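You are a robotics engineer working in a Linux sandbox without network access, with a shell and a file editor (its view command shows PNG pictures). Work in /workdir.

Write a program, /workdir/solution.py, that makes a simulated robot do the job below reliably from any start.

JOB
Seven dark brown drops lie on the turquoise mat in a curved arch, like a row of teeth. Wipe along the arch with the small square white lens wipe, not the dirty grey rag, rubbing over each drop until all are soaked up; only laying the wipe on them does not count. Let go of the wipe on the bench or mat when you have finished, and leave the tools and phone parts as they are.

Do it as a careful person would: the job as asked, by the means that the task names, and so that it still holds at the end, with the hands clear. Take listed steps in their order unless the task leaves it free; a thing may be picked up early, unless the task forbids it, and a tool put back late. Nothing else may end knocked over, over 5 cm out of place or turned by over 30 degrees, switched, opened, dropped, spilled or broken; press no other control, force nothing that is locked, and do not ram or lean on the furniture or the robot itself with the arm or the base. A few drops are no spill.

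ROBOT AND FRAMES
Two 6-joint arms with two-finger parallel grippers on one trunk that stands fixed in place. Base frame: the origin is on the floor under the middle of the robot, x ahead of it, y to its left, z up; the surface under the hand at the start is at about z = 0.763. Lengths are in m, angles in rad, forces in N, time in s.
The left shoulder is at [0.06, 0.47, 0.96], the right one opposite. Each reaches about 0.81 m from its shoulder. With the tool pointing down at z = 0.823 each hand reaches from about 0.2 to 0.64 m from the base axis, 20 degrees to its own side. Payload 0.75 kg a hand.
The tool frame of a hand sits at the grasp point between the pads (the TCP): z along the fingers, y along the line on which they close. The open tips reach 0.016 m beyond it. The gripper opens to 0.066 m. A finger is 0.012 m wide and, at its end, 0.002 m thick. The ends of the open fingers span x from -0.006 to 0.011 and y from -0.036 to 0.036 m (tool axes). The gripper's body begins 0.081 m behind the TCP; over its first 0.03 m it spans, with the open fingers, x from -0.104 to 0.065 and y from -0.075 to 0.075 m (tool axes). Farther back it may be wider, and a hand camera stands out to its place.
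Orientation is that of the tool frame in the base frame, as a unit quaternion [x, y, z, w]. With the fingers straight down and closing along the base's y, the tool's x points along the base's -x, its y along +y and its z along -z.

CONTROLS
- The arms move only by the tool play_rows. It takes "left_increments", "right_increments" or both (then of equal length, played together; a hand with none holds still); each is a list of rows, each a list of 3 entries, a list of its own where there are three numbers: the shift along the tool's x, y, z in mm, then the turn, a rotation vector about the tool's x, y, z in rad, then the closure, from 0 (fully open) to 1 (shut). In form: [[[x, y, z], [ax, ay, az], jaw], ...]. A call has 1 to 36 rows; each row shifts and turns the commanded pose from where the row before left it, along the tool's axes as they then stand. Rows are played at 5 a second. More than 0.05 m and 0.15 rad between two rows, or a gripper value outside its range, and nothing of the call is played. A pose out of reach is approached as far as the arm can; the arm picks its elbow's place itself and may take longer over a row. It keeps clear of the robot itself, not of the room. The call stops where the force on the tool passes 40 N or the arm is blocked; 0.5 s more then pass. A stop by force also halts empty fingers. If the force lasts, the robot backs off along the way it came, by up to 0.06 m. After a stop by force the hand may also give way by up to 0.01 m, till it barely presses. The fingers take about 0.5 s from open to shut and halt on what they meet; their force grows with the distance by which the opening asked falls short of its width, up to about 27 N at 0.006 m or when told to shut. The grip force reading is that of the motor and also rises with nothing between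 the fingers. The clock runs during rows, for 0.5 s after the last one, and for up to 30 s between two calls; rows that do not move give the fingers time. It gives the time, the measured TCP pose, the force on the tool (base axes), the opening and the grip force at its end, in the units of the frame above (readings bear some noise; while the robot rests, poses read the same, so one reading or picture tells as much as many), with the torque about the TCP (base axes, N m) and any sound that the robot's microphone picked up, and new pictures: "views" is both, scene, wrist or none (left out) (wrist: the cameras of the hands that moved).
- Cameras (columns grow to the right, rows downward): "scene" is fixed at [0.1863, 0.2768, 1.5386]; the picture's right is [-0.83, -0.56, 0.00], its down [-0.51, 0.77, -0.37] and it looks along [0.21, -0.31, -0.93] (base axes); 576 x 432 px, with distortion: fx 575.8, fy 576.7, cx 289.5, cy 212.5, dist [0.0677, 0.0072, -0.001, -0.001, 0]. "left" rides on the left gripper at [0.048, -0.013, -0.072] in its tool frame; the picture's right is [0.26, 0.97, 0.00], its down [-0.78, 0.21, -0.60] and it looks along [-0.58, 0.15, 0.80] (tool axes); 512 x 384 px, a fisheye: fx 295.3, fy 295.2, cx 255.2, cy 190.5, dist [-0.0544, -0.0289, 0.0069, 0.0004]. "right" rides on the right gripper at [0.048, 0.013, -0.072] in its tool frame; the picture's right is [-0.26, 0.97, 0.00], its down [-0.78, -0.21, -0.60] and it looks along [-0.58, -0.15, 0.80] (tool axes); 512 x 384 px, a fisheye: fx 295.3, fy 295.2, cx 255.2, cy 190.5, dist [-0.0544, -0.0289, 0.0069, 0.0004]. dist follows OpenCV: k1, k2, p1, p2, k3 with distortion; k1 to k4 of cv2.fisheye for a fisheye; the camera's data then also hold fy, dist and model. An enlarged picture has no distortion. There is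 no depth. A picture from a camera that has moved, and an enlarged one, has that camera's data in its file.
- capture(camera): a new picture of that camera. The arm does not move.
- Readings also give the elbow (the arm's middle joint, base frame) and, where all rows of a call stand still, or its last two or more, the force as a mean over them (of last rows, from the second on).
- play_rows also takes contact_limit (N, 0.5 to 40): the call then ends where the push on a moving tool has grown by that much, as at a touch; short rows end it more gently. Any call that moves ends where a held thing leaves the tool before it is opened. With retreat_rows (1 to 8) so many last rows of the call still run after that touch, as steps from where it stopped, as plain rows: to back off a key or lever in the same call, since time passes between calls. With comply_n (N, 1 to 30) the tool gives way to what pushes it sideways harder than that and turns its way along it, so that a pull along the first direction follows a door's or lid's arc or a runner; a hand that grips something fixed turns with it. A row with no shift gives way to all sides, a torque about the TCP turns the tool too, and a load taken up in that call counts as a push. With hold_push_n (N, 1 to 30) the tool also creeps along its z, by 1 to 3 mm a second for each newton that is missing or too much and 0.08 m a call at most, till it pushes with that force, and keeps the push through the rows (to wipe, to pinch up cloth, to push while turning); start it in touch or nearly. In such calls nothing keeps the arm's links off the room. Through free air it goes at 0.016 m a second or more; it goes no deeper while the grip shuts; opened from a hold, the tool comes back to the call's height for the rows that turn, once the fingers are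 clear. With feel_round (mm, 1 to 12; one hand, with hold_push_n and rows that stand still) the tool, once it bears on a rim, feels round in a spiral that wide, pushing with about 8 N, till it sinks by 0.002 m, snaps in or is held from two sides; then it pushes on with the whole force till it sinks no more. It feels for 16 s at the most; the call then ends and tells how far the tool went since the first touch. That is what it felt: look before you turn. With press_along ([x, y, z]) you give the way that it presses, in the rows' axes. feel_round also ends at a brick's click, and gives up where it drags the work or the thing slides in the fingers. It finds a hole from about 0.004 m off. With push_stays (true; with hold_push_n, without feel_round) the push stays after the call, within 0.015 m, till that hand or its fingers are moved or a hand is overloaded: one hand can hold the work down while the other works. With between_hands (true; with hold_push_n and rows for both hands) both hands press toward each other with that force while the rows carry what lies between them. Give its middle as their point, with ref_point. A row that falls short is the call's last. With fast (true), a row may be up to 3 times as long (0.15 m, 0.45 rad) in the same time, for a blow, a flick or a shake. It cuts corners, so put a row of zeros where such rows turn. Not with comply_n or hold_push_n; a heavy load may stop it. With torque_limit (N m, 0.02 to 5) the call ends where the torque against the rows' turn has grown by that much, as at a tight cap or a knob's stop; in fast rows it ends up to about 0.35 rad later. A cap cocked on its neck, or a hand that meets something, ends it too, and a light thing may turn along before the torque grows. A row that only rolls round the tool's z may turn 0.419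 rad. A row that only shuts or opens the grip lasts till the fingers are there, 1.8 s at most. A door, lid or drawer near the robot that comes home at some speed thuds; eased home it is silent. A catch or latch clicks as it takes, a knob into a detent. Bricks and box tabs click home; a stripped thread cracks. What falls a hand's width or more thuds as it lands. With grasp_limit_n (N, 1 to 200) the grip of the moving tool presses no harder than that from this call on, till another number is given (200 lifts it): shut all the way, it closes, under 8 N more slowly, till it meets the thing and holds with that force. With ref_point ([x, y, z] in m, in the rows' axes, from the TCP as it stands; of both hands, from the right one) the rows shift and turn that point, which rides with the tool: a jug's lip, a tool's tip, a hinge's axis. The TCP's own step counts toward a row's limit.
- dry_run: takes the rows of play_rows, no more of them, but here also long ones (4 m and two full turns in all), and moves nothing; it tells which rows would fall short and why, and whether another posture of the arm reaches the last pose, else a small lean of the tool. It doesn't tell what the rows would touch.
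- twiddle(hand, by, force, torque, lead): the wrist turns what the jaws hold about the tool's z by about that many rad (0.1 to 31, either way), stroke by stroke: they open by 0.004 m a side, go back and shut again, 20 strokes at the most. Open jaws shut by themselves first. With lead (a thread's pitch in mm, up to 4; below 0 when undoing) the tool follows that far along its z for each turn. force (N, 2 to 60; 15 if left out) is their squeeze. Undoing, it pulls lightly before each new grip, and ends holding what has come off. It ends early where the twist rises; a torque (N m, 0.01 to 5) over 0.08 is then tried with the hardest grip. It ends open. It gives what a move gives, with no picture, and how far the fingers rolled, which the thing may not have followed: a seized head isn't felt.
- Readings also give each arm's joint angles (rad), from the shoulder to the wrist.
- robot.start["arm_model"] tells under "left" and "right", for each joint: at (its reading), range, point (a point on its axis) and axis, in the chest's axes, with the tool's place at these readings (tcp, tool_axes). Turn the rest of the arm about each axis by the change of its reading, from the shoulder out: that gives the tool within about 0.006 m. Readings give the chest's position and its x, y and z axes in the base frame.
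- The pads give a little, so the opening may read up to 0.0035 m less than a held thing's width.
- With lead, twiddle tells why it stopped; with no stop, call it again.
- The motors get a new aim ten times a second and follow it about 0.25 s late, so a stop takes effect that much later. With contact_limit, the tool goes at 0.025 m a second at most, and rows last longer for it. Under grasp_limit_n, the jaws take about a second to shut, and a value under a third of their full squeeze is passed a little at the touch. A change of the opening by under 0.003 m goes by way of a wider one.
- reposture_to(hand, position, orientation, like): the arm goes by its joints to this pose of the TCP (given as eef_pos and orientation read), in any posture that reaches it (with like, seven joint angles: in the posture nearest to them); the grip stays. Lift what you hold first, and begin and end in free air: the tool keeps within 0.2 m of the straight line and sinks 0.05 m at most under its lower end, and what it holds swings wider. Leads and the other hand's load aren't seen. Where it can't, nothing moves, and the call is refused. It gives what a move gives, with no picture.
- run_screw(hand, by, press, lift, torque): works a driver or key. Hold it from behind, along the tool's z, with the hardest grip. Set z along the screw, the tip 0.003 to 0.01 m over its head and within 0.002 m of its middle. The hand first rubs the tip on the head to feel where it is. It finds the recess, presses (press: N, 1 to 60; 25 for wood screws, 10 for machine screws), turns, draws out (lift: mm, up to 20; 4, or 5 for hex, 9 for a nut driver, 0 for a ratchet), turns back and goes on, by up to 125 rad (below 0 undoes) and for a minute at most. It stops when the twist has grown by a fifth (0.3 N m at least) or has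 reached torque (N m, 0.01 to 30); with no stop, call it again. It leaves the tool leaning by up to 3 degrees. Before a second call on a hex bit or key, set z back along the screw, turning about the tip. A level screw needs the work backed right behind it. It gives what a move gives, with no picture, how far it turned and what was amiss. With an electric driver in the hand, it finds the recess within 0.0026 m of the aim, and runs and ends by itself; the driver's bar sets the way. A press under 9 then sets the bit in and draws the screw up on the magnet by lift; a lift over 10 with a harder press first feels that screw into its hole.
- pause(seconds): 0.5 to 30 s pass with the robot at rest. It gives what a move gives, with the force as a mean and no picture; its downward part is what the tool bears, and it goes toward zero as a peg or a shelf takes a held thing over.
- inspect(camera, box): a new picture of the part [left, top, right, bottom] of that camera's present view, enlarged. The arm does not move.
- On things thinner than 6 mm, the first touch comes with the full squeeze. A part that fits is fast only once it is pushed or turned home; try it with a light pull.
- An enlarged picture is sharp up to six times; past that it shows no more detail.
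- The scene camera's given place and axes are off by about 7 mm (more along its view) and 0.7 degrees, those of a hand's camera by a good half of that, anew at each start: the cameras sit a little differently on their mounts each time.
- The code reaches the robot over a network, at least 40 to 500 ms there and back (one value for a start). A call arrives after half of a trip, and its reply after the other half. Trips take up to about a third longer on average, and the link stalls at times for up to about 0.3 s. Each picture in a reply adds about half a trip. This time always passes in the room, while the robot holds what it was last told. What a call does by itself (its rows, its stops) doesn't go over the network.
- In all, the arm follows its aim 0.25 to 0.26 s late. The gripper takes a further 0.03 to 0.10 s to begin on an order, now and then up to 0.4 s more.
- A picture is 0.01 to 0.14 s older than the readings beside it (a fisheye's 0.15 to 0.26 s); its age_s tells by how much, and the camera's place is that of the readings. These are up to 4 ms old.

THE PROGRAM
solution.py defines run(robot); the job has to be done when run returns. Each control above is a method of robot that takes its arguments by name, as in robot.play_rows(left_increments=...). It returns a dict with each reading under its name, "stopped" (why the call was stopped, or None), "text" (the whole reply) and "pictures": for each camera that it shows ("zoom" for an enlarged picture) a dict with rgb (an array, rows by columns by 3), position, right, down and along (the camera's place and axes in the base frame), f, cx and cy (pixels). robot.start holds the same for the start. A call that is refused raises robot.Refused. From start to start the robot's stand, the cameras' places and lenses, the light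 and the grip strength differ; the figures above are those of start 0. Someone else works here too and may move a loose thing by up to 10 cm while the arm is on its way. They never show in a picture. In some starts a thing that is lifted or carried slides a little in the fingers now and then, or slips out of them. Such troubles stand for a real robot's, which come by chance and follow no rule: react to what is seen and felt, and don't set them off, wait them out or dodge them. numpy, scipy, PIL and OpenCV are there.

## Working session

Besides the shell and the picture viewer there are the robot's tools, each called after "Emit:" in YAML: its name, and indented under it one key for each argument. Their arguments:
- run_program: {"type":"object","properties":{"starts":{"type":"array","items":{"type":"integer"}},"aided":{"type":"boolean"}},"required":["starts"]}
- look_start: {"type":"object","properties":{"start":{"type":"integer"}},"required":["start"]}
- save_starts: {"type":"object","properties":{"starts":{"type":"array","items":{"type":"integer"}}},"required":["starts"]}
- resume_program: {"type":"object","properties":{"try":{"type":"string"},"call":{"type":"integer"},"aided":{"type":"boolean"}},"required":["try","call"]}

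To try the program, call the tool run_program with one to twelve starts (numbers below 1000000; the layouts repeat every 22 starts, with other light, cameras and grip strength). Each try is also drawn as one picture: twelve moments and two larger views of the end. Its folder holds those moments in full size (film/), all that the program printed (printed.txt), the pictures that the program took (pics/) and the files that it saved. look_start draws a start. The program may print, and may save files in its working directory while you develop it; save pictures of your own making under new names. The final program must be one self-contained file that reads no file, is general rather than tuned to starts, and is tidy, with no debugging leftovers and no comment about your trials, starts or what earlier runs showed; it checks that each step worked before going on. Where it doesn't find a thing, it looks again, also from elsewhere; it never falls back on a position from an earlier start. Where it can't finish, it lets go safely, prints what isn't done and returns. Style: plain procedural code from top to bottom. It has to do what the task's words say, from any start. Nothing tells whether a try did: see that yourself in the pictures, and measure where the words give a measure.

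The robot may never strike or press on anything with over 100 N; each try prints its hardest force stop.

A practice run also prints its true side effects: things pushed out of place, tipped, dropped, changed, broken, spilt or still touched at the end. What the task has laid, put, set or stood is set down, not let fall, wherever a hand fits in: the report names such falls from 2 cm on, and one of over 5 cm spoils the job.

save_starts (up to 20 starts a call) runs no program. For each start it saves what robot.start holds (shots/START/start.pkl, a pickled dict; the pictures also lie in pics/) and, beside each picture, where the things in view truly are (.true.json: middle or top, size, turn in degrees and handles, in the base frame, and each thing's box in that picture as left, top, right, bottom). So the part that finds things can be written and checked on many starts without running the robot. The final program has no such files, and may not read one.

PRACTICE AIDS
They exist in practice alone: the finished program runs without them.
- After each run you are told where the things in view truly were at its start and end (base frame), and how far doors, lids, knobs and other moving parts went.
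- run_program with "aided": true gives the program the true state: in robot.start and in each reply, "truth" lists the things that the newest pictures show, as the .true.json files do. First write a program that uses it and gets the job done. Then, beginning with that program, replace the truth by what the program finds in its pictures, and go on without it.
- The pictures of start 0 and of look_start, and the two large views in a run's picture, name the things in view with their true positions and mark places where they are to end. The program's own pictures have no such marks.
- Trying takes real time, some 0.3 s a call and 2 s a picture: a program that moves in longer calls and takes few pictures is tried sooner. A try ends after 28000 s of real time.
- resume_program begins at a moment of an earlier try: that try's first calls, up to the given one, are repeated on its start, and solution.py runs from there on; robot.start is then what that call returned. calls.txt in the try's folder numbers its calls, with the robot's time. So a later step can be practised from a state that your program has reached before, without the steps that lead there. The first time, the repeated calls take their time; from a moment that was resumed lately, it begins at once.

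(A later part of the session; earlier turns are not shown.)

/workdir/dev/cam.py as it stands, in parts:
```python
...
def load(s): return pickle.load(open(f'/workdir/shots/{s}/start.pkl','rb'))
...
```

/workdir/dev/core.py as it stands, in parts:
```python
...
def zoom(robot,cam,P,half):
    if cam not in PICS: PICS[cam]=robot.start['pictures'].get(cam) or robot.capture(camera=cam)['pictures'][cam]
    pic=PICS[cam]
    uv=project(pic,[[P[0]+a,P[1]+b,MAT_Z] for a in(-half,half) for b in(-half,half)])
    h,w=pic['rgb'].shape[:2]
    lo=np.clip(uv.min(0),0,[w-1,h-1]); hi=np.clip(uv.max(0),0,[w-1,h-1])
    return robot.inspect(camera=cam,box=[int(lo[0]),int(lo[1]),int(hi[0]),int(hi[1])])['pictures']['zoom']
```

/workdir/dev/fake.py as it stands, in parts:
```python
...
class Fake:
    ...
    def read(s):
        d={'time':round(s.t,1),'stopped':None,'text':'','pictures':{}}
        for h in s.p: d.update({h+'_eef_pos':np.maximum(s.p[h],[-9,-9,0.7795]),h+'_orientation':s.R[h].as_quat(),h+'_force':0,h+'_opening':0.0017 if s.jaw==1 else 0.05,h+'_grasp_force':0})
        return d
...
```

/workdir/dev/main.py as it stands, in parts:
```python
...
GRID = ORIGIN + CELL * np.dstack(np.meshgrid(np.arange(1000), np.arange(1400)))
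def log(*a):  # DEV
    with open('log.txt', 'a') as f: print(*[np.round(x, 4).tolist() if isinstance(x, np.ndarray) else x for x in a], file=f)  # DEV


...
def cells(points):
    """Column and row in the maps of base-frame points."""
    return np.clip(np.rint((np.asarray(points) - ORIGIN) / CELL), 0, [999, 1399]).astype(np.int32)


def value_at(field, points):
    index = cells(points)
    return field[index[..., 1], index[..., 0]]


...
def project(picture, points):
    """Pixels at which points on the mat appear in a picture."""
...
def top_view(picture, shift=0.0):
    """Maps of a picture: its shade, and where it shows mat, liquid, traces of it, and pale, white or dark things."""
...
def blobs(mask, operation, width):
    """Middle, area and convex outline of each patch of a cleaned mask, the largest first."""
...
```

View /tmp/o2.png

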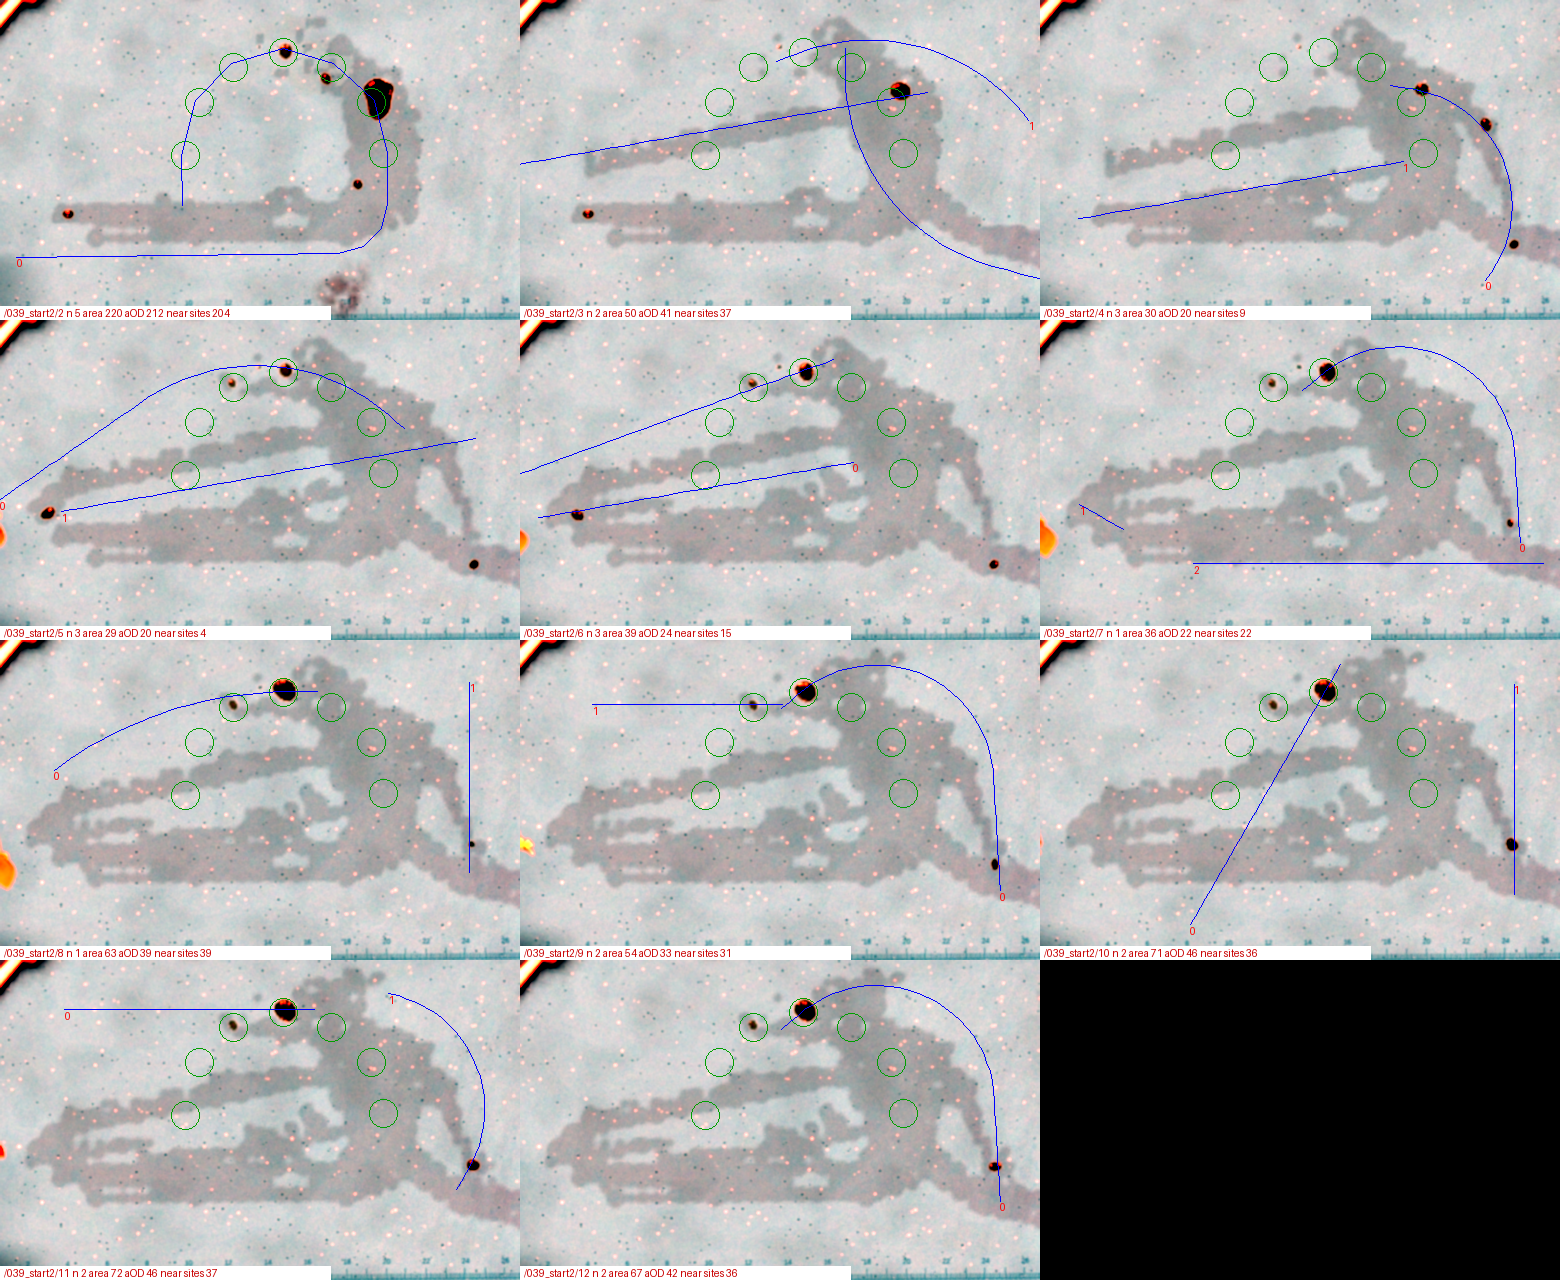

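View /tmp/o10.png

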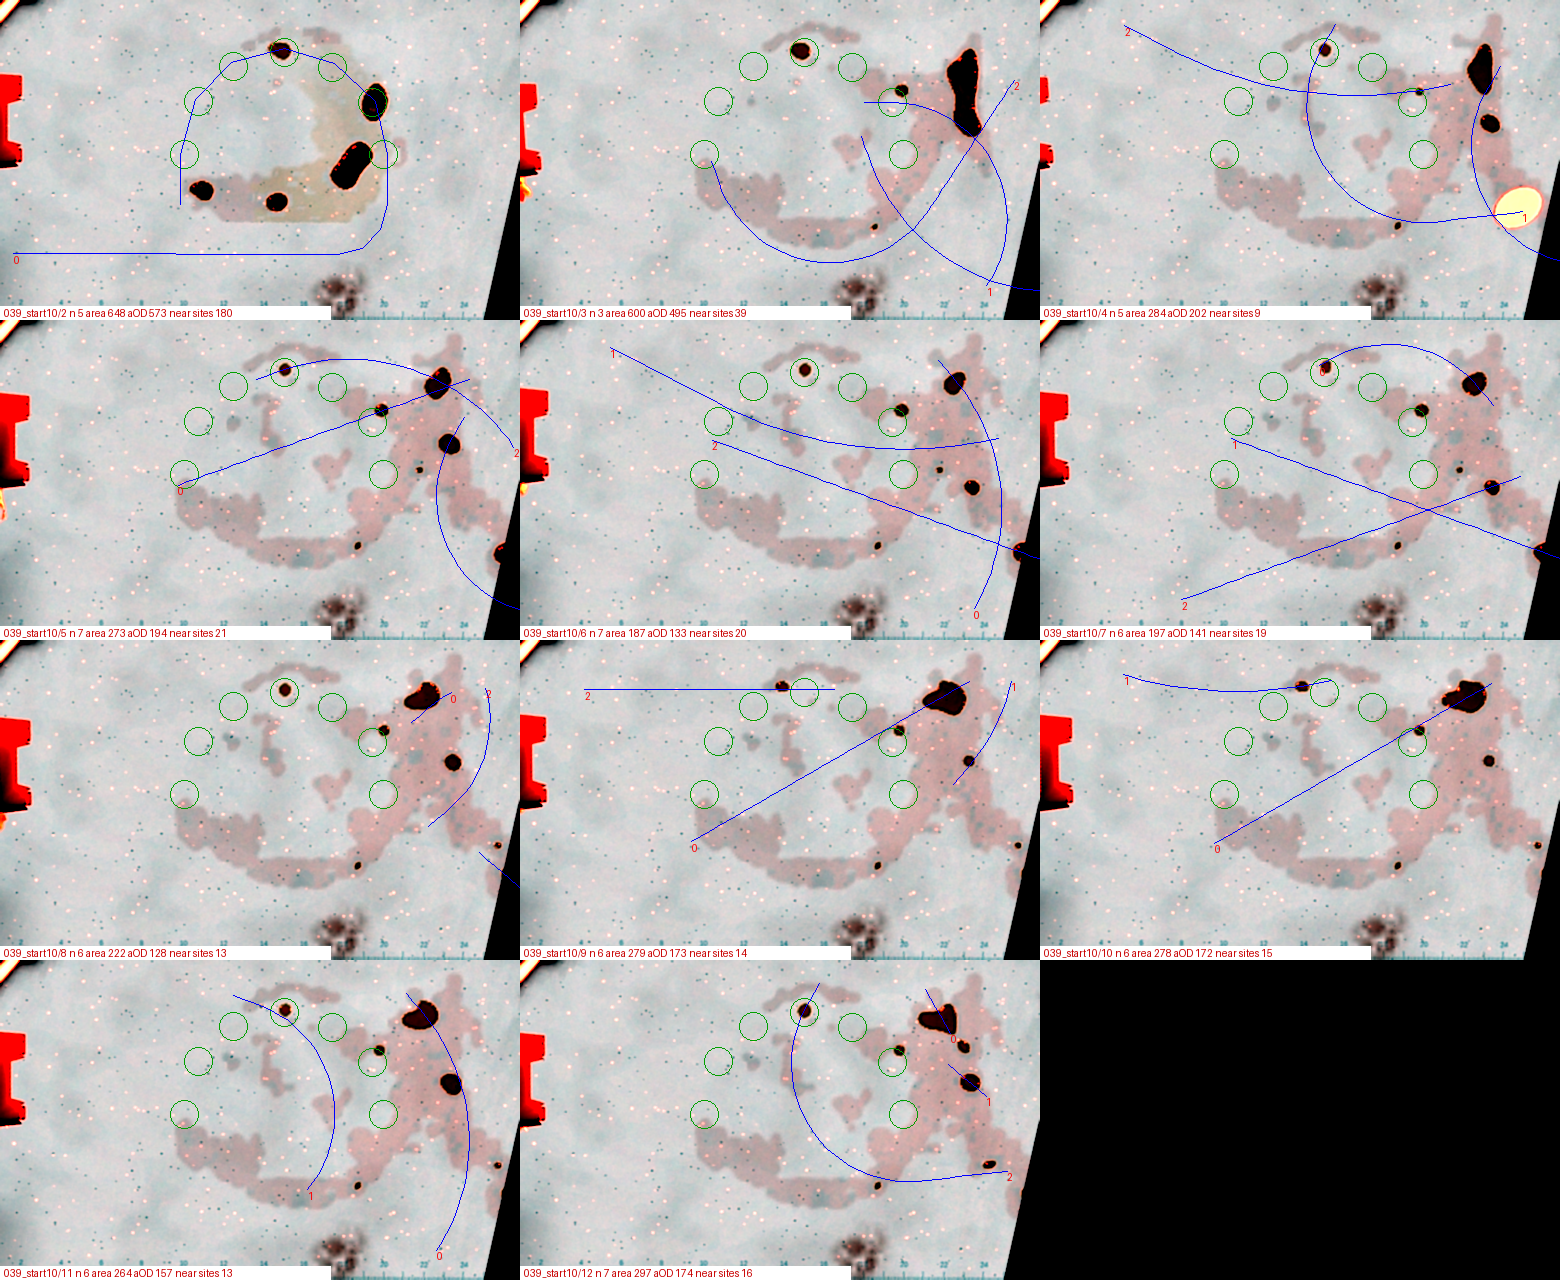

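View /tmp/o3.png

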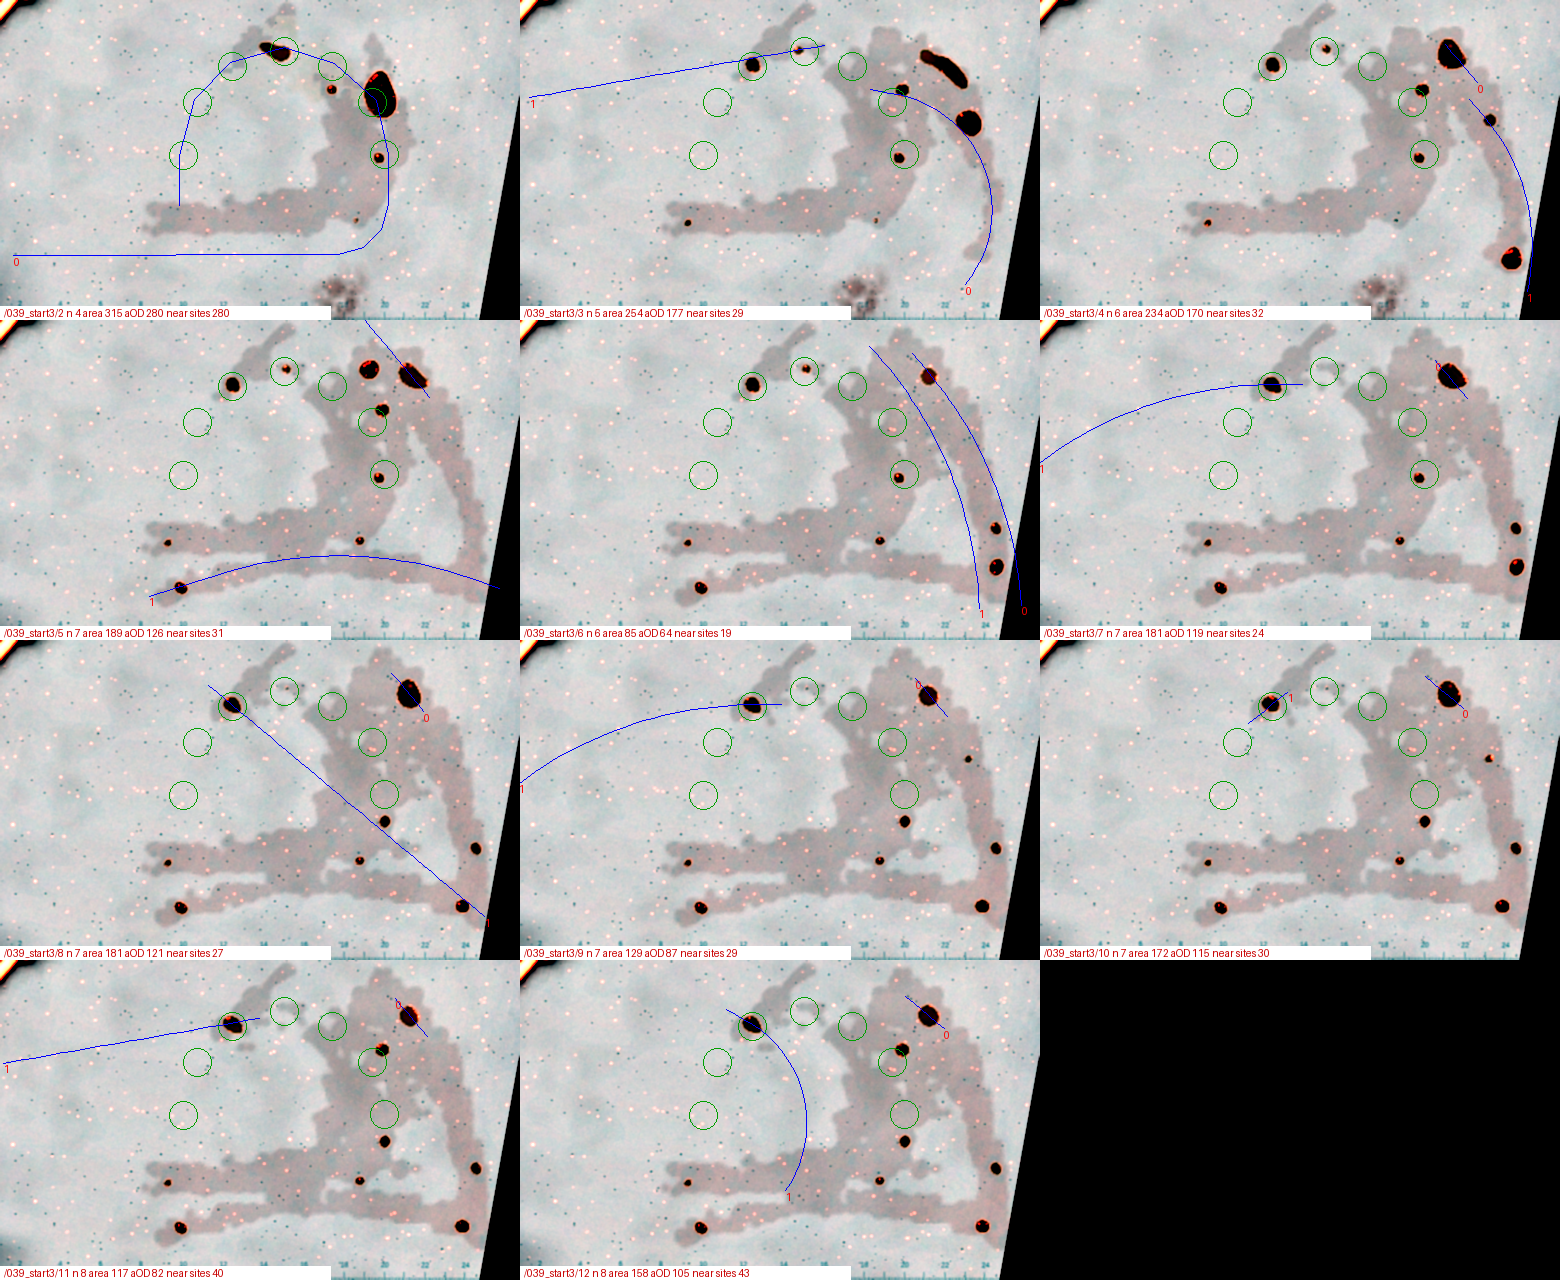

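```bash
cd /workdir; cat > /tmp/hang.py <<'E'
import sys,glob,json,re,ast,numpy as np,cv2
sys.path.insert(0,'/workdir/dev')
import main as M
from PIL import Image,ImageDraw
def lp(f):
    j=json.load(open(f[:-4]+'.json')); p={k:(np.array(v) if isinstance(v,list) else v) for k,v in j.items()}
    p['rgb']=np.array(Image.open(f).convert('RGB')); return p
rows=[]
for d in sys.argv[1:]:
    d='/workdir/runs/'+d
    L=open(d+'/log.txt').read().splitlines()
    shift=np.array(ast.literal_eval(re.search(r'shift (\[.*?\])',[l for l in L if l.startswith('seen')][0]).group(1)))
    arch=np.array(ast.literal_eval([l for l in L if l.startswith('arch [')][0][5:]))
    fs=sorted(glob.glob(d+'/pics/*zoom.png'),key=lambda f:int(f.split('/')[-1].split('_')[0]))[1:7]
    T=[]
    for f in fs:
        p=lp(f); w=np.array([*(arch[0]+[-0.01,0.115]),0.82]); r=w-p['position']; x,y,z=(r@p[a] for a in('right','down','along'))
        u,v=p['cx']+p['f']*x/z,p['cy']+p['f']*y/z
        T.append(np.array(Image.fromarray(p['rgb']).crop((int(u-70),int(v-70),int(u+70),int(v+70))).resize((240,240),Image.LANCZOS)))
    T+= [np.zeros_like(T[0])]*(6-len(T)); I=Image.fromarray(np.hstack(T)); ImageDraw.Draw(I).text((3,3),d[-11:],fill=(255,255,0)); rows.append(np.array(I))
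Image.fromarray(np.vstack(rows)).save('/tmp/a.png')
E
python /tmp/hang.py 038_start1 039_start2 039_start13 039_start10 039_start3
```

```text
(no output)
```

View /tmp/a.png

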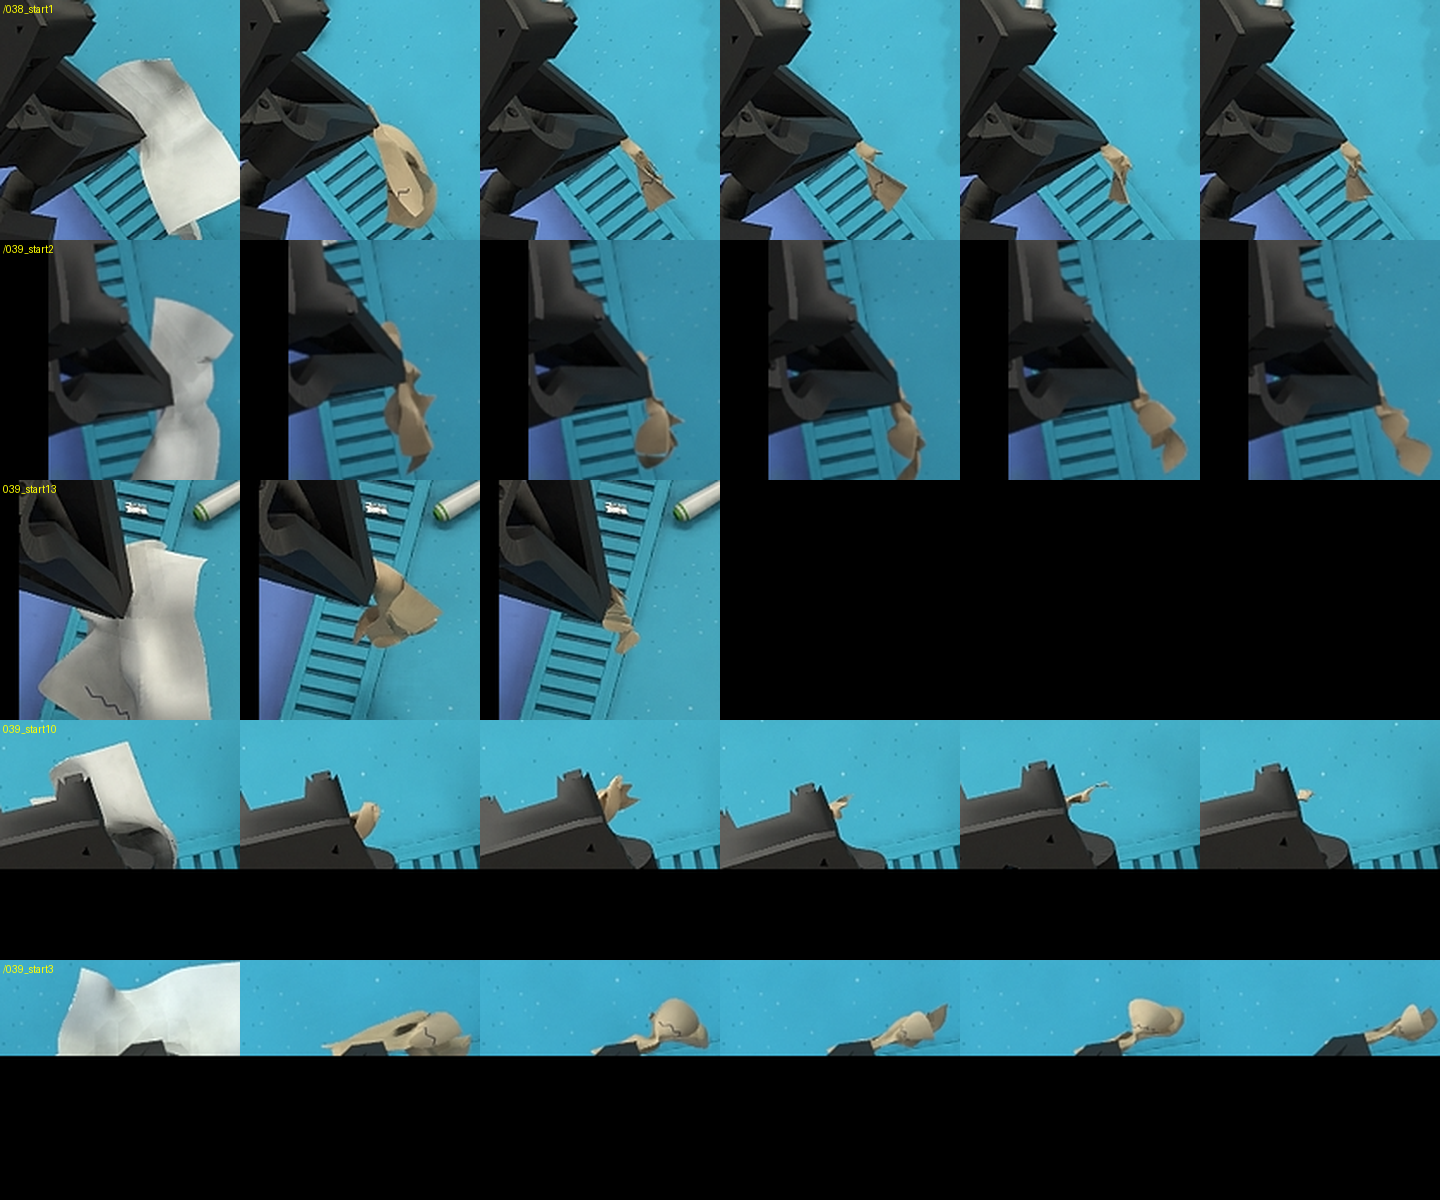

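```bash
cd /workdir; cat > /tmp/stick.py <<'E'
import sys,glob,json,re,ast,numpy as np,cv2
sys.path.insert(0,'/workdir/dev')
import main as M
from PIL import Image,ImageDraw
def lp(f):
    j=json.load(open(f[:-4]+'.json')); p={k:(np.array(v) if isinstance(v,list) else v) for k,v in j.items()}
    p['rgb']=np.array(Image.open(f).convert('RGB')); return p
C=np.array([0.37,0.113]); acc=np.zeros(M.GRID.shape[:2]); wet=acc.copy(); pts=[]; base=None
for d in sorted(glob.glob('/workdir/runs/0[23]*')):
    try:
        L=open(d+'/log.txt').read().splitlines()
        arch=np.array(ast.literal_eval([l for l in L if l.startswith('arch [')][0][5:]))
    except Exception as e: continue
    if len(arch)!=7: continue
    fs=sorted(glob.glob(d+'/pics/*zoom.png'),key=lambda f:int(f.split('/')[-1].split('_')[0]))
    sh=C-arch.mean(0); seen=np.zeros_like(acc); n=0
    for f in fs:
        v=M.top_view(lp(f),sh)
        b=[q for q in M.blobs(v['liquid'],cv2.MORPH_CLOSE,0.002) if 2e-6<q[1]<4e-4 and q[0][0]<0.42 and 0.27<q[0][0] and -0.03<q[0][1]<0.25]
        if sum(q[1] for q in b)>5e-4:
            if base is None and d.endswith('038_start1'):
                p=lp(f); px=M.project(p,M.GRID-sh).astype(np.float32); base=cv2.remap(p['rgb'],px[...,0],px[...,1],cv2.INTER_LINEAR)
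            continue
        n+=1
        for m,a,h in b:
            if a<1.2e-4 and not M.value_at(seen,m): pts.append((m,a,d[-11:])); cv2.circle(seen,tuple(M.cells(m).tolist()),6,1,-1)
    print(d[-12:],n,end='; ')
I=Image.fromarray(base).resize((2000,2800)); D=ImageDraw.Draw(I)
for m,a,d in pts:
    x,y=(m-M.ORIGIN)/M.CELL*2; D.ellipse([x-3,y-3,x+3,y+3],fill=(255,0,0) if a>2e-5 else (255,255,0))
im=np.rot90(np.array(I)[640:1900,440:1240])[:, ::-1]
Image.fromarray(im).save('/tmp/a.png'); print(len(pts))
import pickle; pickle.dump(pts,open('/tmp/pts.pkl','wb'))
E
python /tmp/stick.py
```

```text
/020_start31 2; s/020_start5 0; s/020_start7 17; s/021_start7 5; s/022_start5 11; s/023_start7 13; s/024_start7 1; s/025_start7 3; s/026_start0 5; s/027_start7 3; s/028_start0 5; s/029_start0 3; s/030_start0 3; s/031_start7 2; s/032_start7 6; s/033_start7 4; s/034_start7 5; s/035_start7 4; s/036_start1 2; /036_start10 2; /036_start13 1; s/036_start4 2; s/037_start1 0; /037_start10 1; /037_start13 1; s/037_start4 2; s/038_start1 6; /038_start10 6; /038_start13 6; s/038_start4 6; /039_start10 10; /039_start13 2; s/039_start2 11; s/039_start3 11; 301
```

View /tmp/a.png

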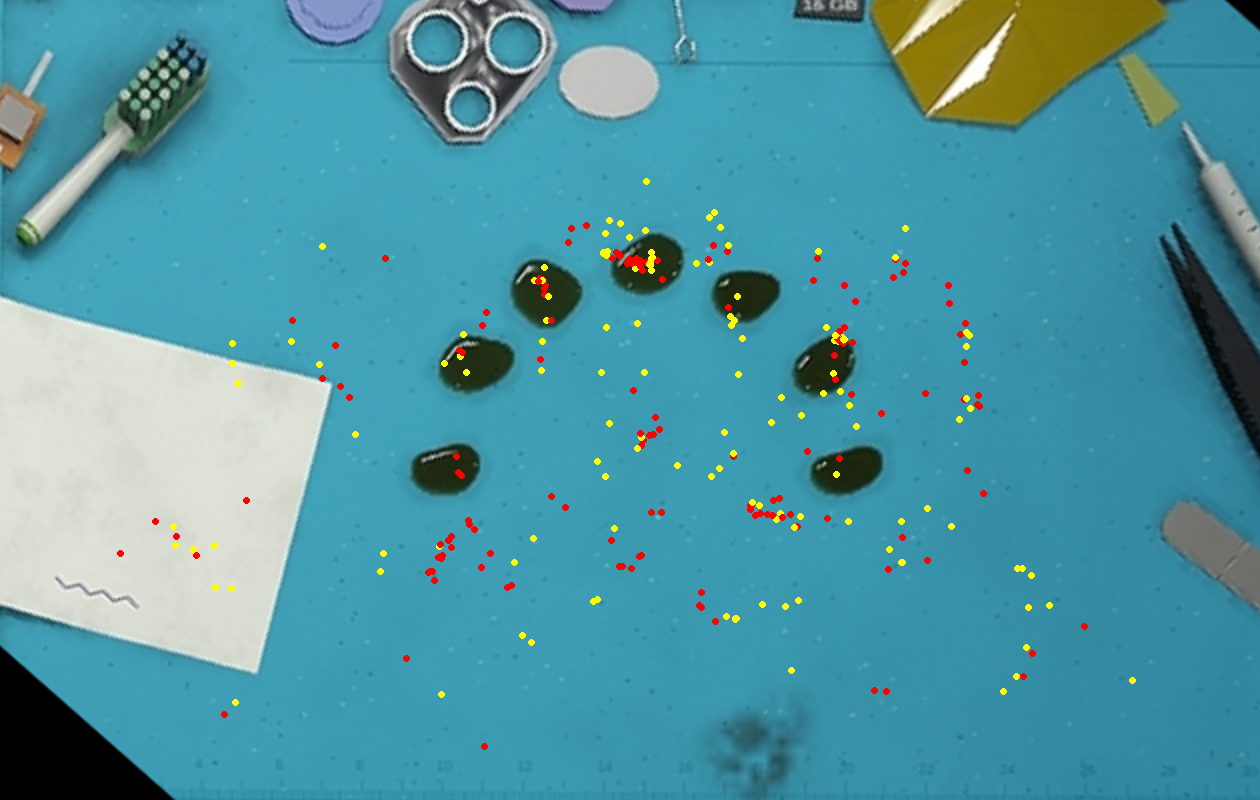

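```bash
cd /workdir; ls -lt dev | head -60; grep -l grasp_limit dev/*.py; ls runs; for f in dev/x1[0-6].py; do echo "=== $f"; cat $f | cut -c1-170; done | head -190
```

```text
total 364
-rw-r--r-- 1 agent agent   571 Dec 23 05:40 var.py
-rw-r--r-- 1 agent agent 25784 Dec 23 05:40 main.py
-rw-r--r-- 1 agent agent 23165 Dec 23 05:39 main_v5.py
-rw-r--r-- 1 agent agent   570 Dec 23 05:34 sum.py
-rw-r--r-- 1 agent agent   599 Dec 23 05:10 x17.py
-rw-r--r-- 1 agent agent 24206 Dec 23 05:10 main_v4.py
-rw-r--r-- 1 agent agent  4586 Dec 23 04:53 x16.py
-rw-r--r-- 1 agent agent  3833 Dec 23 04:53 k1.py
-rw-r--r-- 1 agent agent   470 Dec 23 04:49 wr.py
-rw-r--r-- 1 agent agent  3927 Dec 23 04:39 x15.py
-rw-r--r-- 1 agent agent   555 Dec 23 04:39 whole.py
-rw-r--r-- 1 agent agent  2736 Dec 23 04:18 x14.py
-rw-r--r-- 1 agent agent  2288 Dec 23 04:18 sweep.py
-rw-r--r-- 1 agent agent   159 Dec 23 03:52 x13.py
-rw-r--r-- 1 agent agent 22259 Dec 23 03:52 main_v3.py
-rw-r--r-- 1 agent agent  2947 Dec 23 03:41 x12.py
-rw-r--r-- 1 agent agent  2616 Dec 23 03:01 x11.py
-rw-r--r-- 1 agent agent  2556 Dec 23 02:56 x10.py
-rw-r--r-- 1 agent agent  1155 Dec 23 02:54 close.py
-rw-r--r-- 1 agent agent  2103 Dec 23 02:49 x9.py
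-rw-r--r-- 1 agent agent  2004 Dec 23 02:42 x8.py
-rw-r--r-- 1 agent agent  1785 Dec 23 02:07 x7.py
-rw-r--r-- 1 agent agent  1398 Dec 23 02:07 fly.py
-rw-r--r-- 1 agent agent  3209 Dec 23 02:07 ov.py
-rw-r--r-- 1 agent agent   936 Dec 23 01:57 x6.py
-rw-r--r-- 1 agent agent  1544 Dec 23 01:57 build.py
-rw-r--r-- 1 agent agent  2046 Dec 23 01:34 fake.py
-rw-r--r-- 1 agent agent 19597 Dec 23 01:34 main_v2.py
-rw-r--r-- 1 agent agent  2808 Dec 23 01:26 x5.py
-rw-r--r-- 1 agent agent   664 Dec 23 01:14 x4.py
-rw-r--r-- 1 agent agent  2027 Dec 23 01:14 vol.py
-rw-r--r-- 1 agent agent   676 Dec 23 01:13 tint.py
-rw-r--r-- 1 agent agent   693 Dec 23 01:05 x3.py
-rw-r--r-- 1 agent agent  1729 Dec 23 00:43 x2.py
-rw-r--r-- 1 agent agent   950 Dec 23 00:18 x1.py
-rw-r--r-- 1 agent agent 14092 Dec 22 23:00 main_v1.py
-rw-r--r-- 1 agent agent   434 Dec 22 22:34 r1.py
-rw-r--r-- 1 agent agent   673 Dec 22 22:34 t_see.py
-rw-r--r-- 1 agent agent   431 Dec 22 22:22 e12.py
-rw-r--r-- 1 agent agent  1313 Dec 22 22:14 e11.py
-rw-r--r-- 1 agent agent   915 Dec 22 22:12 enh.py
-rw-r--r-- 1 agent agent  1238 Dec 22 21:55 e10.py
-rw-r--r-- 1 agent agent  2252 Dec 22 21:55 chase.py
-rw-r--r-- 1 agent agent  2587 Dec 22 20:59 e9.py
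-rw-r--r-- 1 agent agent   766 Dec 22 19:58 e7.py
-rw-r--r-- 1 agent agent  1982 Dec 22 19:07 e8.py
-rw-r--r-- 1 agent agent  5275 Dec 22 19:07 core.py
-rw-r--r-- 1 agent agent  1967 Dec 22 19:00 left.py
-rw-r--r-- 1 agent agent  2662 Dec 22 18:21 e6.py
-rw-r--r-- 1 agent agent   524 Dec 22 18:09 e5.py
-rw-r--r-- 1 agent agent  1729 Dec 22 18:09 exp.py
-rw-r--r-- 1 agent agent  1509 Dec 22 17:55 e4.py
-rw-r--r-- 1 agent agent   314 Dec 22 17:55 mk.py
-rw-r--r-- 1 agent agent  2157 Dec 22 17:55 pnp.py
-rw-r--r-- 1 agent agent  2270 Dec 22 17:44 e3.py
-rw-r--r-- 1 agent agent   572 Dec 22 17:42 vis.py
-rw-r--r-- 1 agent agent  1315 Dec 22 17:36 e2.py
-rw-r--r-- 1 agent agent  1706 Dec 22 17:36 base.py
-rw-r--r-- 1 agent agent   533 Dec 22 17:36 mont.py
dev/e4.py
dev/e6.py
dev/e7.py
003_start0
004_start0
005_start0
005_start1
005_start2
006_start1
006_start10
006_start11
006_start2
006_start5
006_start7
007_start2
008_start2
009_start0
009_start1
009_start2
009_start7
010_start2
011_start2
012_start0
012_start1
012_start2
013_start2
014_start2
015_start1
015_start2
015_start7
016_start1
017_start2
018_start2
019_start0
019_start10
019_start18
019_start31
019_start5
019_start7
020_start31
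020_start5
020_start7
021_start7
022_start5
023_start7
024_start7
025_start7
026_start0
027_start7
028_start0
029_start0
030_start0
031_start7
032_start7
033_start7
034_start7
035_start7
036_start1
036_start10
036_start13
036_start4
037_start1
037_start10
037_start13
037_start4
038_start1
038_start10
038_start13
038_start4
039_start10
039_start13
039_start2
039_start3
=== dev/x10.py
def sweep(arm, path, depth=0.005, options=None, turn=0.4):
    path = np.array(path); log("GLIDE", path)
    first, last = unit(path[1] - path[0]), unit(path[-1] - path[-2])
    marks = np.column_stack([[path[0] - SLOPE * first, *path, path[-1] + SLOPE * last], [HOP_Z] + [TOUCH_Z - depth] * len(path) + [HOP_Z]])
    marks = evenly(marks, np.linalg.norm(np.diff(marks[:, :2], axis=0), axis=1) / 0.002)
    points = marks[:, :2]
    ways = unit(gaussian_filter1d(np.gradient(points, axis=0), 5, axis=0, mode="nearest"))
    outward = unit(points - SHOULDER)
    lean = outward * np.clip(4 * (np.linalg.norm(points - SHOULDER, axis=1, keepdims=True) - 0.53), 0, 0.3)
    aims = points - (TOUCH_Z - MAT_Z) * lean
    for axis in (outward, left_of(outward)):
        aims += SLACK * axis * np.clip(3 * (ways * axis).sum(axis=1, keepdims=True), -1, 1)
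    yaws = np.clip(yaw_along(ways), YAW_MIDDLE - YAW_RANGE, YAW_MIDDLE + YAW_RANGE)
    poses = np.column_stack([aims, marks[:, 2], lean[:, 1], -lean[:, 0], yaws])
    rise(arm, HOP_Z); move(arm, poses[0, :3], poses[0, 3:])
    change = np.diff(poses, axis=0)
    poses = evenly(poses, np.maximum(np.linalg.norm(change[:, :3], axis=1) / 0.016, np.linalg.norm(change[:, 3:], axis=1) / turn))[1:]
    rows = []
    for pose in poses:
        axes = axes_of(arm["aim"])
        rows.append([(1000 * (pose - arm["aim"])[:3] @ axes).tolist(), Rotation.from_matrix(axes.T @ axes_of(pose)).as_rotvec().tolist(), arm["jaw"]])
        arm["aim"] = pose
    t0 = arm["now"]["time"]
    arm["now"] = n = arm["robot"].play_rows(left_increments=rows, views="none", contact_limit=40, fast=True)
    log("SWEEP", len(rows), "rows", round(n["time"] - t0, 1), "s", tcp(arm), n["stopped"], n["text"][:300] if n["stopped"] else "", n["left_opening"])
    if n["stopped"]: aim_at_reading(arm)
def loop_path(bench, offset, lane, first=0, end=0.07):
    arch = bench["arch"]; across = unit(arch[0] - arch[-1]); inward = left_of(across)
    line = arch + offset * unit(arch - (arch[0] + arch[-1]) / 2)
    turn = np.radians([0, 30, 60, 90])[:, None]
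    bend = line[-1] + (lane - 0.025) * inward + 0.025 * (np.sin(turn) * inward + (1 - np.cos(turn)) * across)
    return np.array([line[0] + 0.02 * inward, *line, *bend, arch[0] + lane * inward + end * across])[first:]
def run(robot):
    arm, bench = resumed(robot)
    bench["rubbed"] += band(loop_path(bench, 0, 0.04), 0.05)
    sweep(arm, loop_path(bench, 0.014, 0.06)); find_puddles(arm, bench)
    sweep(arm, loop_path(bench, 0.010, 0.04, first=2)); find_puddles(arm, bench)
=== dev/x11.py
def sweep(arm, path, depth=0.005, options=None, turn=0.4):
    path = np.array(path); log("GLIDE", path)
    first, last = unit(path[1] - path[0]), unit(path[-1] - path[-2])
    marks = np.column_stack([[path[0] - SLOPE * first, *path, path[-1] + SLOPE * last], [HOP_Z] + [TOUCH_Z - depth] * len(path) + [HOP_Z]])
    marks = evenly(marks, np.linalg.norm(np.diff(marks[:, :2], axis=0), axis=1) / 0.002)
    points = marks[:, :2]
    ways = unit(gaussian_filter1d(np.gradient(points, axis=0), 5, axis=0, mode="nearest"))
    outward = unit(points - SHOULDER)
    lean = outward * np.clip(4 * (np.linalg.norm(points - SHOULDER, axis=1, keepdims=True) - 0.53), 0, 0.3)
    aims = points - (TOUCH_Z - MAT_Z) * lean
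    for axis in (outward, left_of(outward)):
        aims += SLACK * axis * np.clip(3 * (ways * axis).sum(axis=1, keepdims=True), -1, 1)
    yaws = np.clip(yaw_along(ways), YAW_MIDDLE - YAW_RANGE, YAW_MIDDLE + YAW_RANGE)
    poses = np.column_stack([aims, marks[:, 2], lean[:, 1], -lean[:, 0], yaws])
    rise(arm, HOP_Z); move(arm, poses[0, :3], poses[0, 3:])
    change = np.diff(poses, axis=0)
    poses = evenly(poses, np.maximum(np.linalg.norm(change[:, :3], axis=1) / 0.016, np.linalg.norm(change[:, 3:], axis=1) / turn))[1:]
    rows = []
    for pose in poses:
        axes = axes_of(arm["aim"])
        rows.append([(1000 * (pose - arm["aim"])[:3] @ axes).tolist(), Rotation.from_matrix(axes.T @ axes_of(pose)).as_rotvec().tolist(), arm["jaw"]])
        arm["aim"] = pose
    t0 = arm["now"]["time"]
    arm["now"] = n = arm["robot"].play_rows(left_increments=rows, views="none", contact_limit=40, fast=True)
    log("SWEEP", len(rows), "rows", round(n["time"] - t0, 1), "s", tcp(arm), n["stopped"], n["text"][:300] if n["stopped"] else "", n["left_opening"])
    if n["stopped"]: aim_at_reading(arm)
def loop_path(bench, offset, lane, first=0, end=0.07):
    arch = bench["arch"]; across = unit(arch[0] - arch[-1]); inward = left_of(across)
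    line = arch + offset * unit(arch - (arch[0] + arch[-1]) / 2)
    turn = np.radians([0, 30, 60, 90])[:, None]
    bend = line[-1] + (lane - 0.025) * inward + 0.025 * (np.sin(turn) * inward + (1 - np.cos(turn)) * across)
    return np.array([line[0] + 0.02 * inward, *line, *bend, arch[0] + lane * inward + end * across])[first:]
def run(robot):
    arm, bench = resumed(robot)
    bench["rubbed"] += band(loop_path(bench, 0, 0.04), 0.05)
    sweep(arm, loop_path(bench, 0.014, 0.06)); find_puddles(arm, bench)
    for s in (10, 20, 30, 30, 30):
        robot.pause(seconds=s); scene_view(robot, bench["shift"], bench["arch"].mean(axis=0) - [0.03, 0])
=== dev/x12.py
def sweep(arm, path, depth=0.005, options=None, turn=0.4):
    path = np.array(path); log("GLIDE", path)
    first, last = unit(path[1] - path[0]), unit(path[-1] - path[-2])
    marks = np.column_stack([[path[0] - SLOPE * first, *path, path[-1] + SLOPE * last], [HOP_Z] + [TOUCH_Z - depth] * len(path) + [HOP_Z]])
    marks = evenly(marks, np.linalg.norm(np.diff(marks[:, :2], axis=0), axis=1) / 0.002)
    points = marks[:, :2]
    ways = unit(gaussian_filter1d(np.gradient(points, axis=0), 5, axis=0, mode="nearest"))
    outward = unit(points - SHOULDER)
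    lean = outward * np.clip(4 * (np.linalg.norm(points - SHOULDER, axis=1, keepdims=True) - 0.53), 0, 0.3)
    aims = points - (TOUCH_Z - MAT_Z) * lean
    for axis in (outward, left_of(outward)):
        aims += SLACK * axis * np.clip(3 * (ways * axis).sum(axis=1, keepdims=True), -1, 1)
    yaws = np.clip(yaw_along(ways), YAW_MIDDLE - YAW_RANGE, YAW_MIDDLE + YAW_RANGE)
    poses = np.column_stack([aims, marks[:, 2], lean[:, 1], -lean[:, 0], yaws])
    rise(arm, HOP_Z); move(arm, poses[0, :3], poses[0, 3:])
    change = np.diff(poses, axis=0)
    poses = evenly(poses, np.maximum(np.linalg.norm(change[:, :3], axis=1) / 0.016, np.linalg.norm(change[:, 3:], axis=1) / turn))[1:]
    rows = []
    for pose in poses:
        axes = axes_of(arm["aim"])
        rows.append([(1000 * (pose - arm["aim"])[:3] @ axes).tolist(), Rotation.from_matrix(axes.T @ axes_of(pose)).as_rotvec().tolist(), arm["jaw"]])
        arm["aim"] = pose
    t0 = arm["now"]["time"]
    arm["now"] = n = arm["robot"].play_rows(left_increments=rows, views="none", contact_limit=40, fast=True)
    log("SWEEP", len(rows), "rows", round(n["time"] - t0, 1), "s", tcp(arm), n["stopped"], n["text"][:300] if n["stopped"] else "", n["left_opening"])
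    if n["stopped"]: aim_at_reading(arm)
def loop_path(bench, offset, lane, first=0, end=0.07):
    arch = bench["arch"]; across = unit(arch[0] - arch[-1]); inward = left_of(across)
    line = arch + offset * unit(arch - (arch[0] + arch[-1]) / 2)
    turn = np.radians([0, 30, 60, 90])[:, None]
    bend = line[-1] + (lane - 0.025) * inward + 0.025 * (np.sin(turn) * inward + (1 - np.cos(turn)) * across)
    return np.array([line[0] + 0.02 * inward, *line, *bend, arch[0] + lane * inward + end * across])[first:]
def yaw_along(ways):
    yaws = np.unwrap(np.arctan2(ways[:, 1], ways[:, 0]))
    return yaws - 2 * np.pi * np.round(((yaws.min() + yaws.max()) / 2 - YAW_MIDDLE) / (2 * np.pi))
def run(robot):
    arm, bench = resumed(robot); arch = bench["arch"]
    bench["rubbed"] += band(loop_path(bench, 0, 0.04), 0.05)
    for offset in (0.003, 0.008):
        path = loop_path(bench, offset, 0.06)[:8]
        sweep(arm, np.vstack([path, path[-1] + [-0.035, 0.008]])); puddles = find_puddles(arm, bench)
    for _ in range(2):
        p = puddles[0][0]
        sweep(arm, np.array([p - [0, 0.015], [p[0], arch[0, 1] + 0.06]])); puddles = find_puddles(arm, bench)
=== dev/x13.py
def run(robot):
    arm, bench = resumed(robot)
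    log("arch", rub_arch(arm, bench))
    global ROUNDS; ROUNDS = 3
    log("left", rub_leftovers(arm, bench))
=== dev/x14.py
def sweep(arm, path, depth=0.005, lead=SIDEWAYS, turn=0.4):
    path = np.array(path); log("GLIDE", path)
    first, last = unit(path[1] - path[0]), unit(path[-1] - path[-2])
    marks = np.column_stack([[path[0] - SLOPE * first, *path], [HOP_Z] + [TOUCH_Z - depth] * len(path)])
    marks = evenly(marks, np.linalg.norm(np.diff(marks[:, :2], axis=0), axis=1) / 0.002)
    points = marks[:, :2]
    ways = unit(gaussian_filter1d(np.gradient(points, axis=0), 5, axis=0, mode="nearest"))
    outward = unit(points - SHOULDER)
    lean = outward * np.clip(4 * (np.linalg.norm(points - SHOULDER, axis=1, keepdims=True) - 0.53), 0, 0.3)
    aims = points - (TOUCH_Z - MAT_Z) * lean
    for axis in (outward, left_of(outward)):
        aims += SLACK * axis * np.clip(3 * (ways * axis).sum(axis=1, keepdims=True), -1, 1)
    yaws = np.clip(yaw_along(ways, lead), YAW_MIDDLE - YAW_RANGE, YAW_MIDDLE + YAW_RANGE)
    poses = np.column_stack([aims, marks[:, 2], lean[:, 1], -lean[:, 0], yaws])
    rise(arm, HOP_Z); move(arm, poses[0, :3], poses[0, 3:])
    change = np.diff(poses, axis=0)
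    poses = evenly(poses, np.maximum(np.linalg.norm(change[:, :3], axis=1) / 0.016, np.linalg.norm(change[:, 3:], axis=1) / turn))[1:]
    rows = []
    for pose in poses:
        axes = axes_of(arm["aim"])
        rows.append([(1000 * (pose - arm["aim"])[:3] @ axes).tolist(), Rotation.from_matrix(axes.T @ axes_of(pose)).as_rotvec().tolist(), arm["jaw"]])
        arm["aim"] = pose
    t0 = arm["now"]["time"]
    arm["now"] = n = arm["robot"].play_rows(left_increments=rows, views="wrist", contact_limit=40, fast=True)
    log("SWEEP", len(rows), "rows", round(n["time"] - t0, 1), "s", tcp(arm), n["stopped"], n["text"][:300] if n["stopped"] else "", n["left_opening"])
    if n["stopped"]: aim_at_reading(arm)
    rise(arm, HOP_Z)
def loop_path(bench, offset, lane, first=0, end=0.07):
    arch = bench["arch"]; across = unit(arch[0] - arch[-1]); inward = left_of(across)
    line = arch + offset * unit(arch - (arch[0] + arch[-1]) / 2)
    turn = np.radians([0, 30, 60, 90])[:, None]
    bend = line[-1] + (lane - 0.025) * inward + 0.025 * (np.sin(turn) * inward + (1 - np.cos(turn)) * across)
    return np.array([line[0] + 0.02 * inward, *line, *bend, arch[0] + lane * inward + end * across])[first:]
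def run(robot):
    arm, bench = resumed(robot)
    bench["rubbed"] |= band(loop_path(bench, 0, 0.04), 0.09)
    for a, b, depth, lead in (((0.305, 0.075), (0.305, 0.22), 0.004, SIDEWAYS), ((0.345, 0.05), (0.335, 0.22), -0.007, SIDEWAYS),
                              ((0.305, 0.07), (0.29, 0.22), -0.007, IN_LINE), ((0.345, 0.05), (0.365, 0.22), -0.014, IN_LINE)):
        sweep(arm, [a, b], depth, lead); find_puddles(bench, survey(arm, bench))
=== dev/x15.py
def pinch_at(arm, bench, spot, jaw):
    for lean in (0, -0.05, 0.05, -0.09, 0.09):
        arm["jaw"] = 0.0
        rise(arm, LOOK_Z)
        if not hover_over_wipe(arm, bench): return False
        arm["jaw"] = jaw
        if touch_down(arm, bench["wipe"] + [0.004, -0.004] + spot, (lean, 0, 0)):
            arm["jaw"] = 1.0
            play(arm, [arm["aim"]] * 3)
            rise(arm, HOP_Z)
            log("PINCH", lean, holding(arm), arm["now"]["left_opening"])
            if holding(arm): return True
def drag(arm, path, speeds, height, lead=SIDEWAYS, shots=True):
    path = np.array(path); log("GLIDE", path)
    marks = np.column_stack([path, np.broadcast_to(speeds, len(path))])
    marks = evenly(marks, np.linalg.norm(np.diff(path, axis=0), axis=1) / 0.002)
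    points, steps = marks[:, :2], marks[:, 2] / 5
    ways = unit(gaussian_filter1d(np.gradient(points, axis=0), 5, axis=0, mode="nearest"))
    outward = unit(points - SHOULDER)
    lean = outward * np.clip(4 * (np.linalg.norm(points - SHOULDER, axis=1, keepdims=True) - 0.53), 0, 0.3)
    aims = points - (TOUCH_Z - MAT_Z) * lean
```

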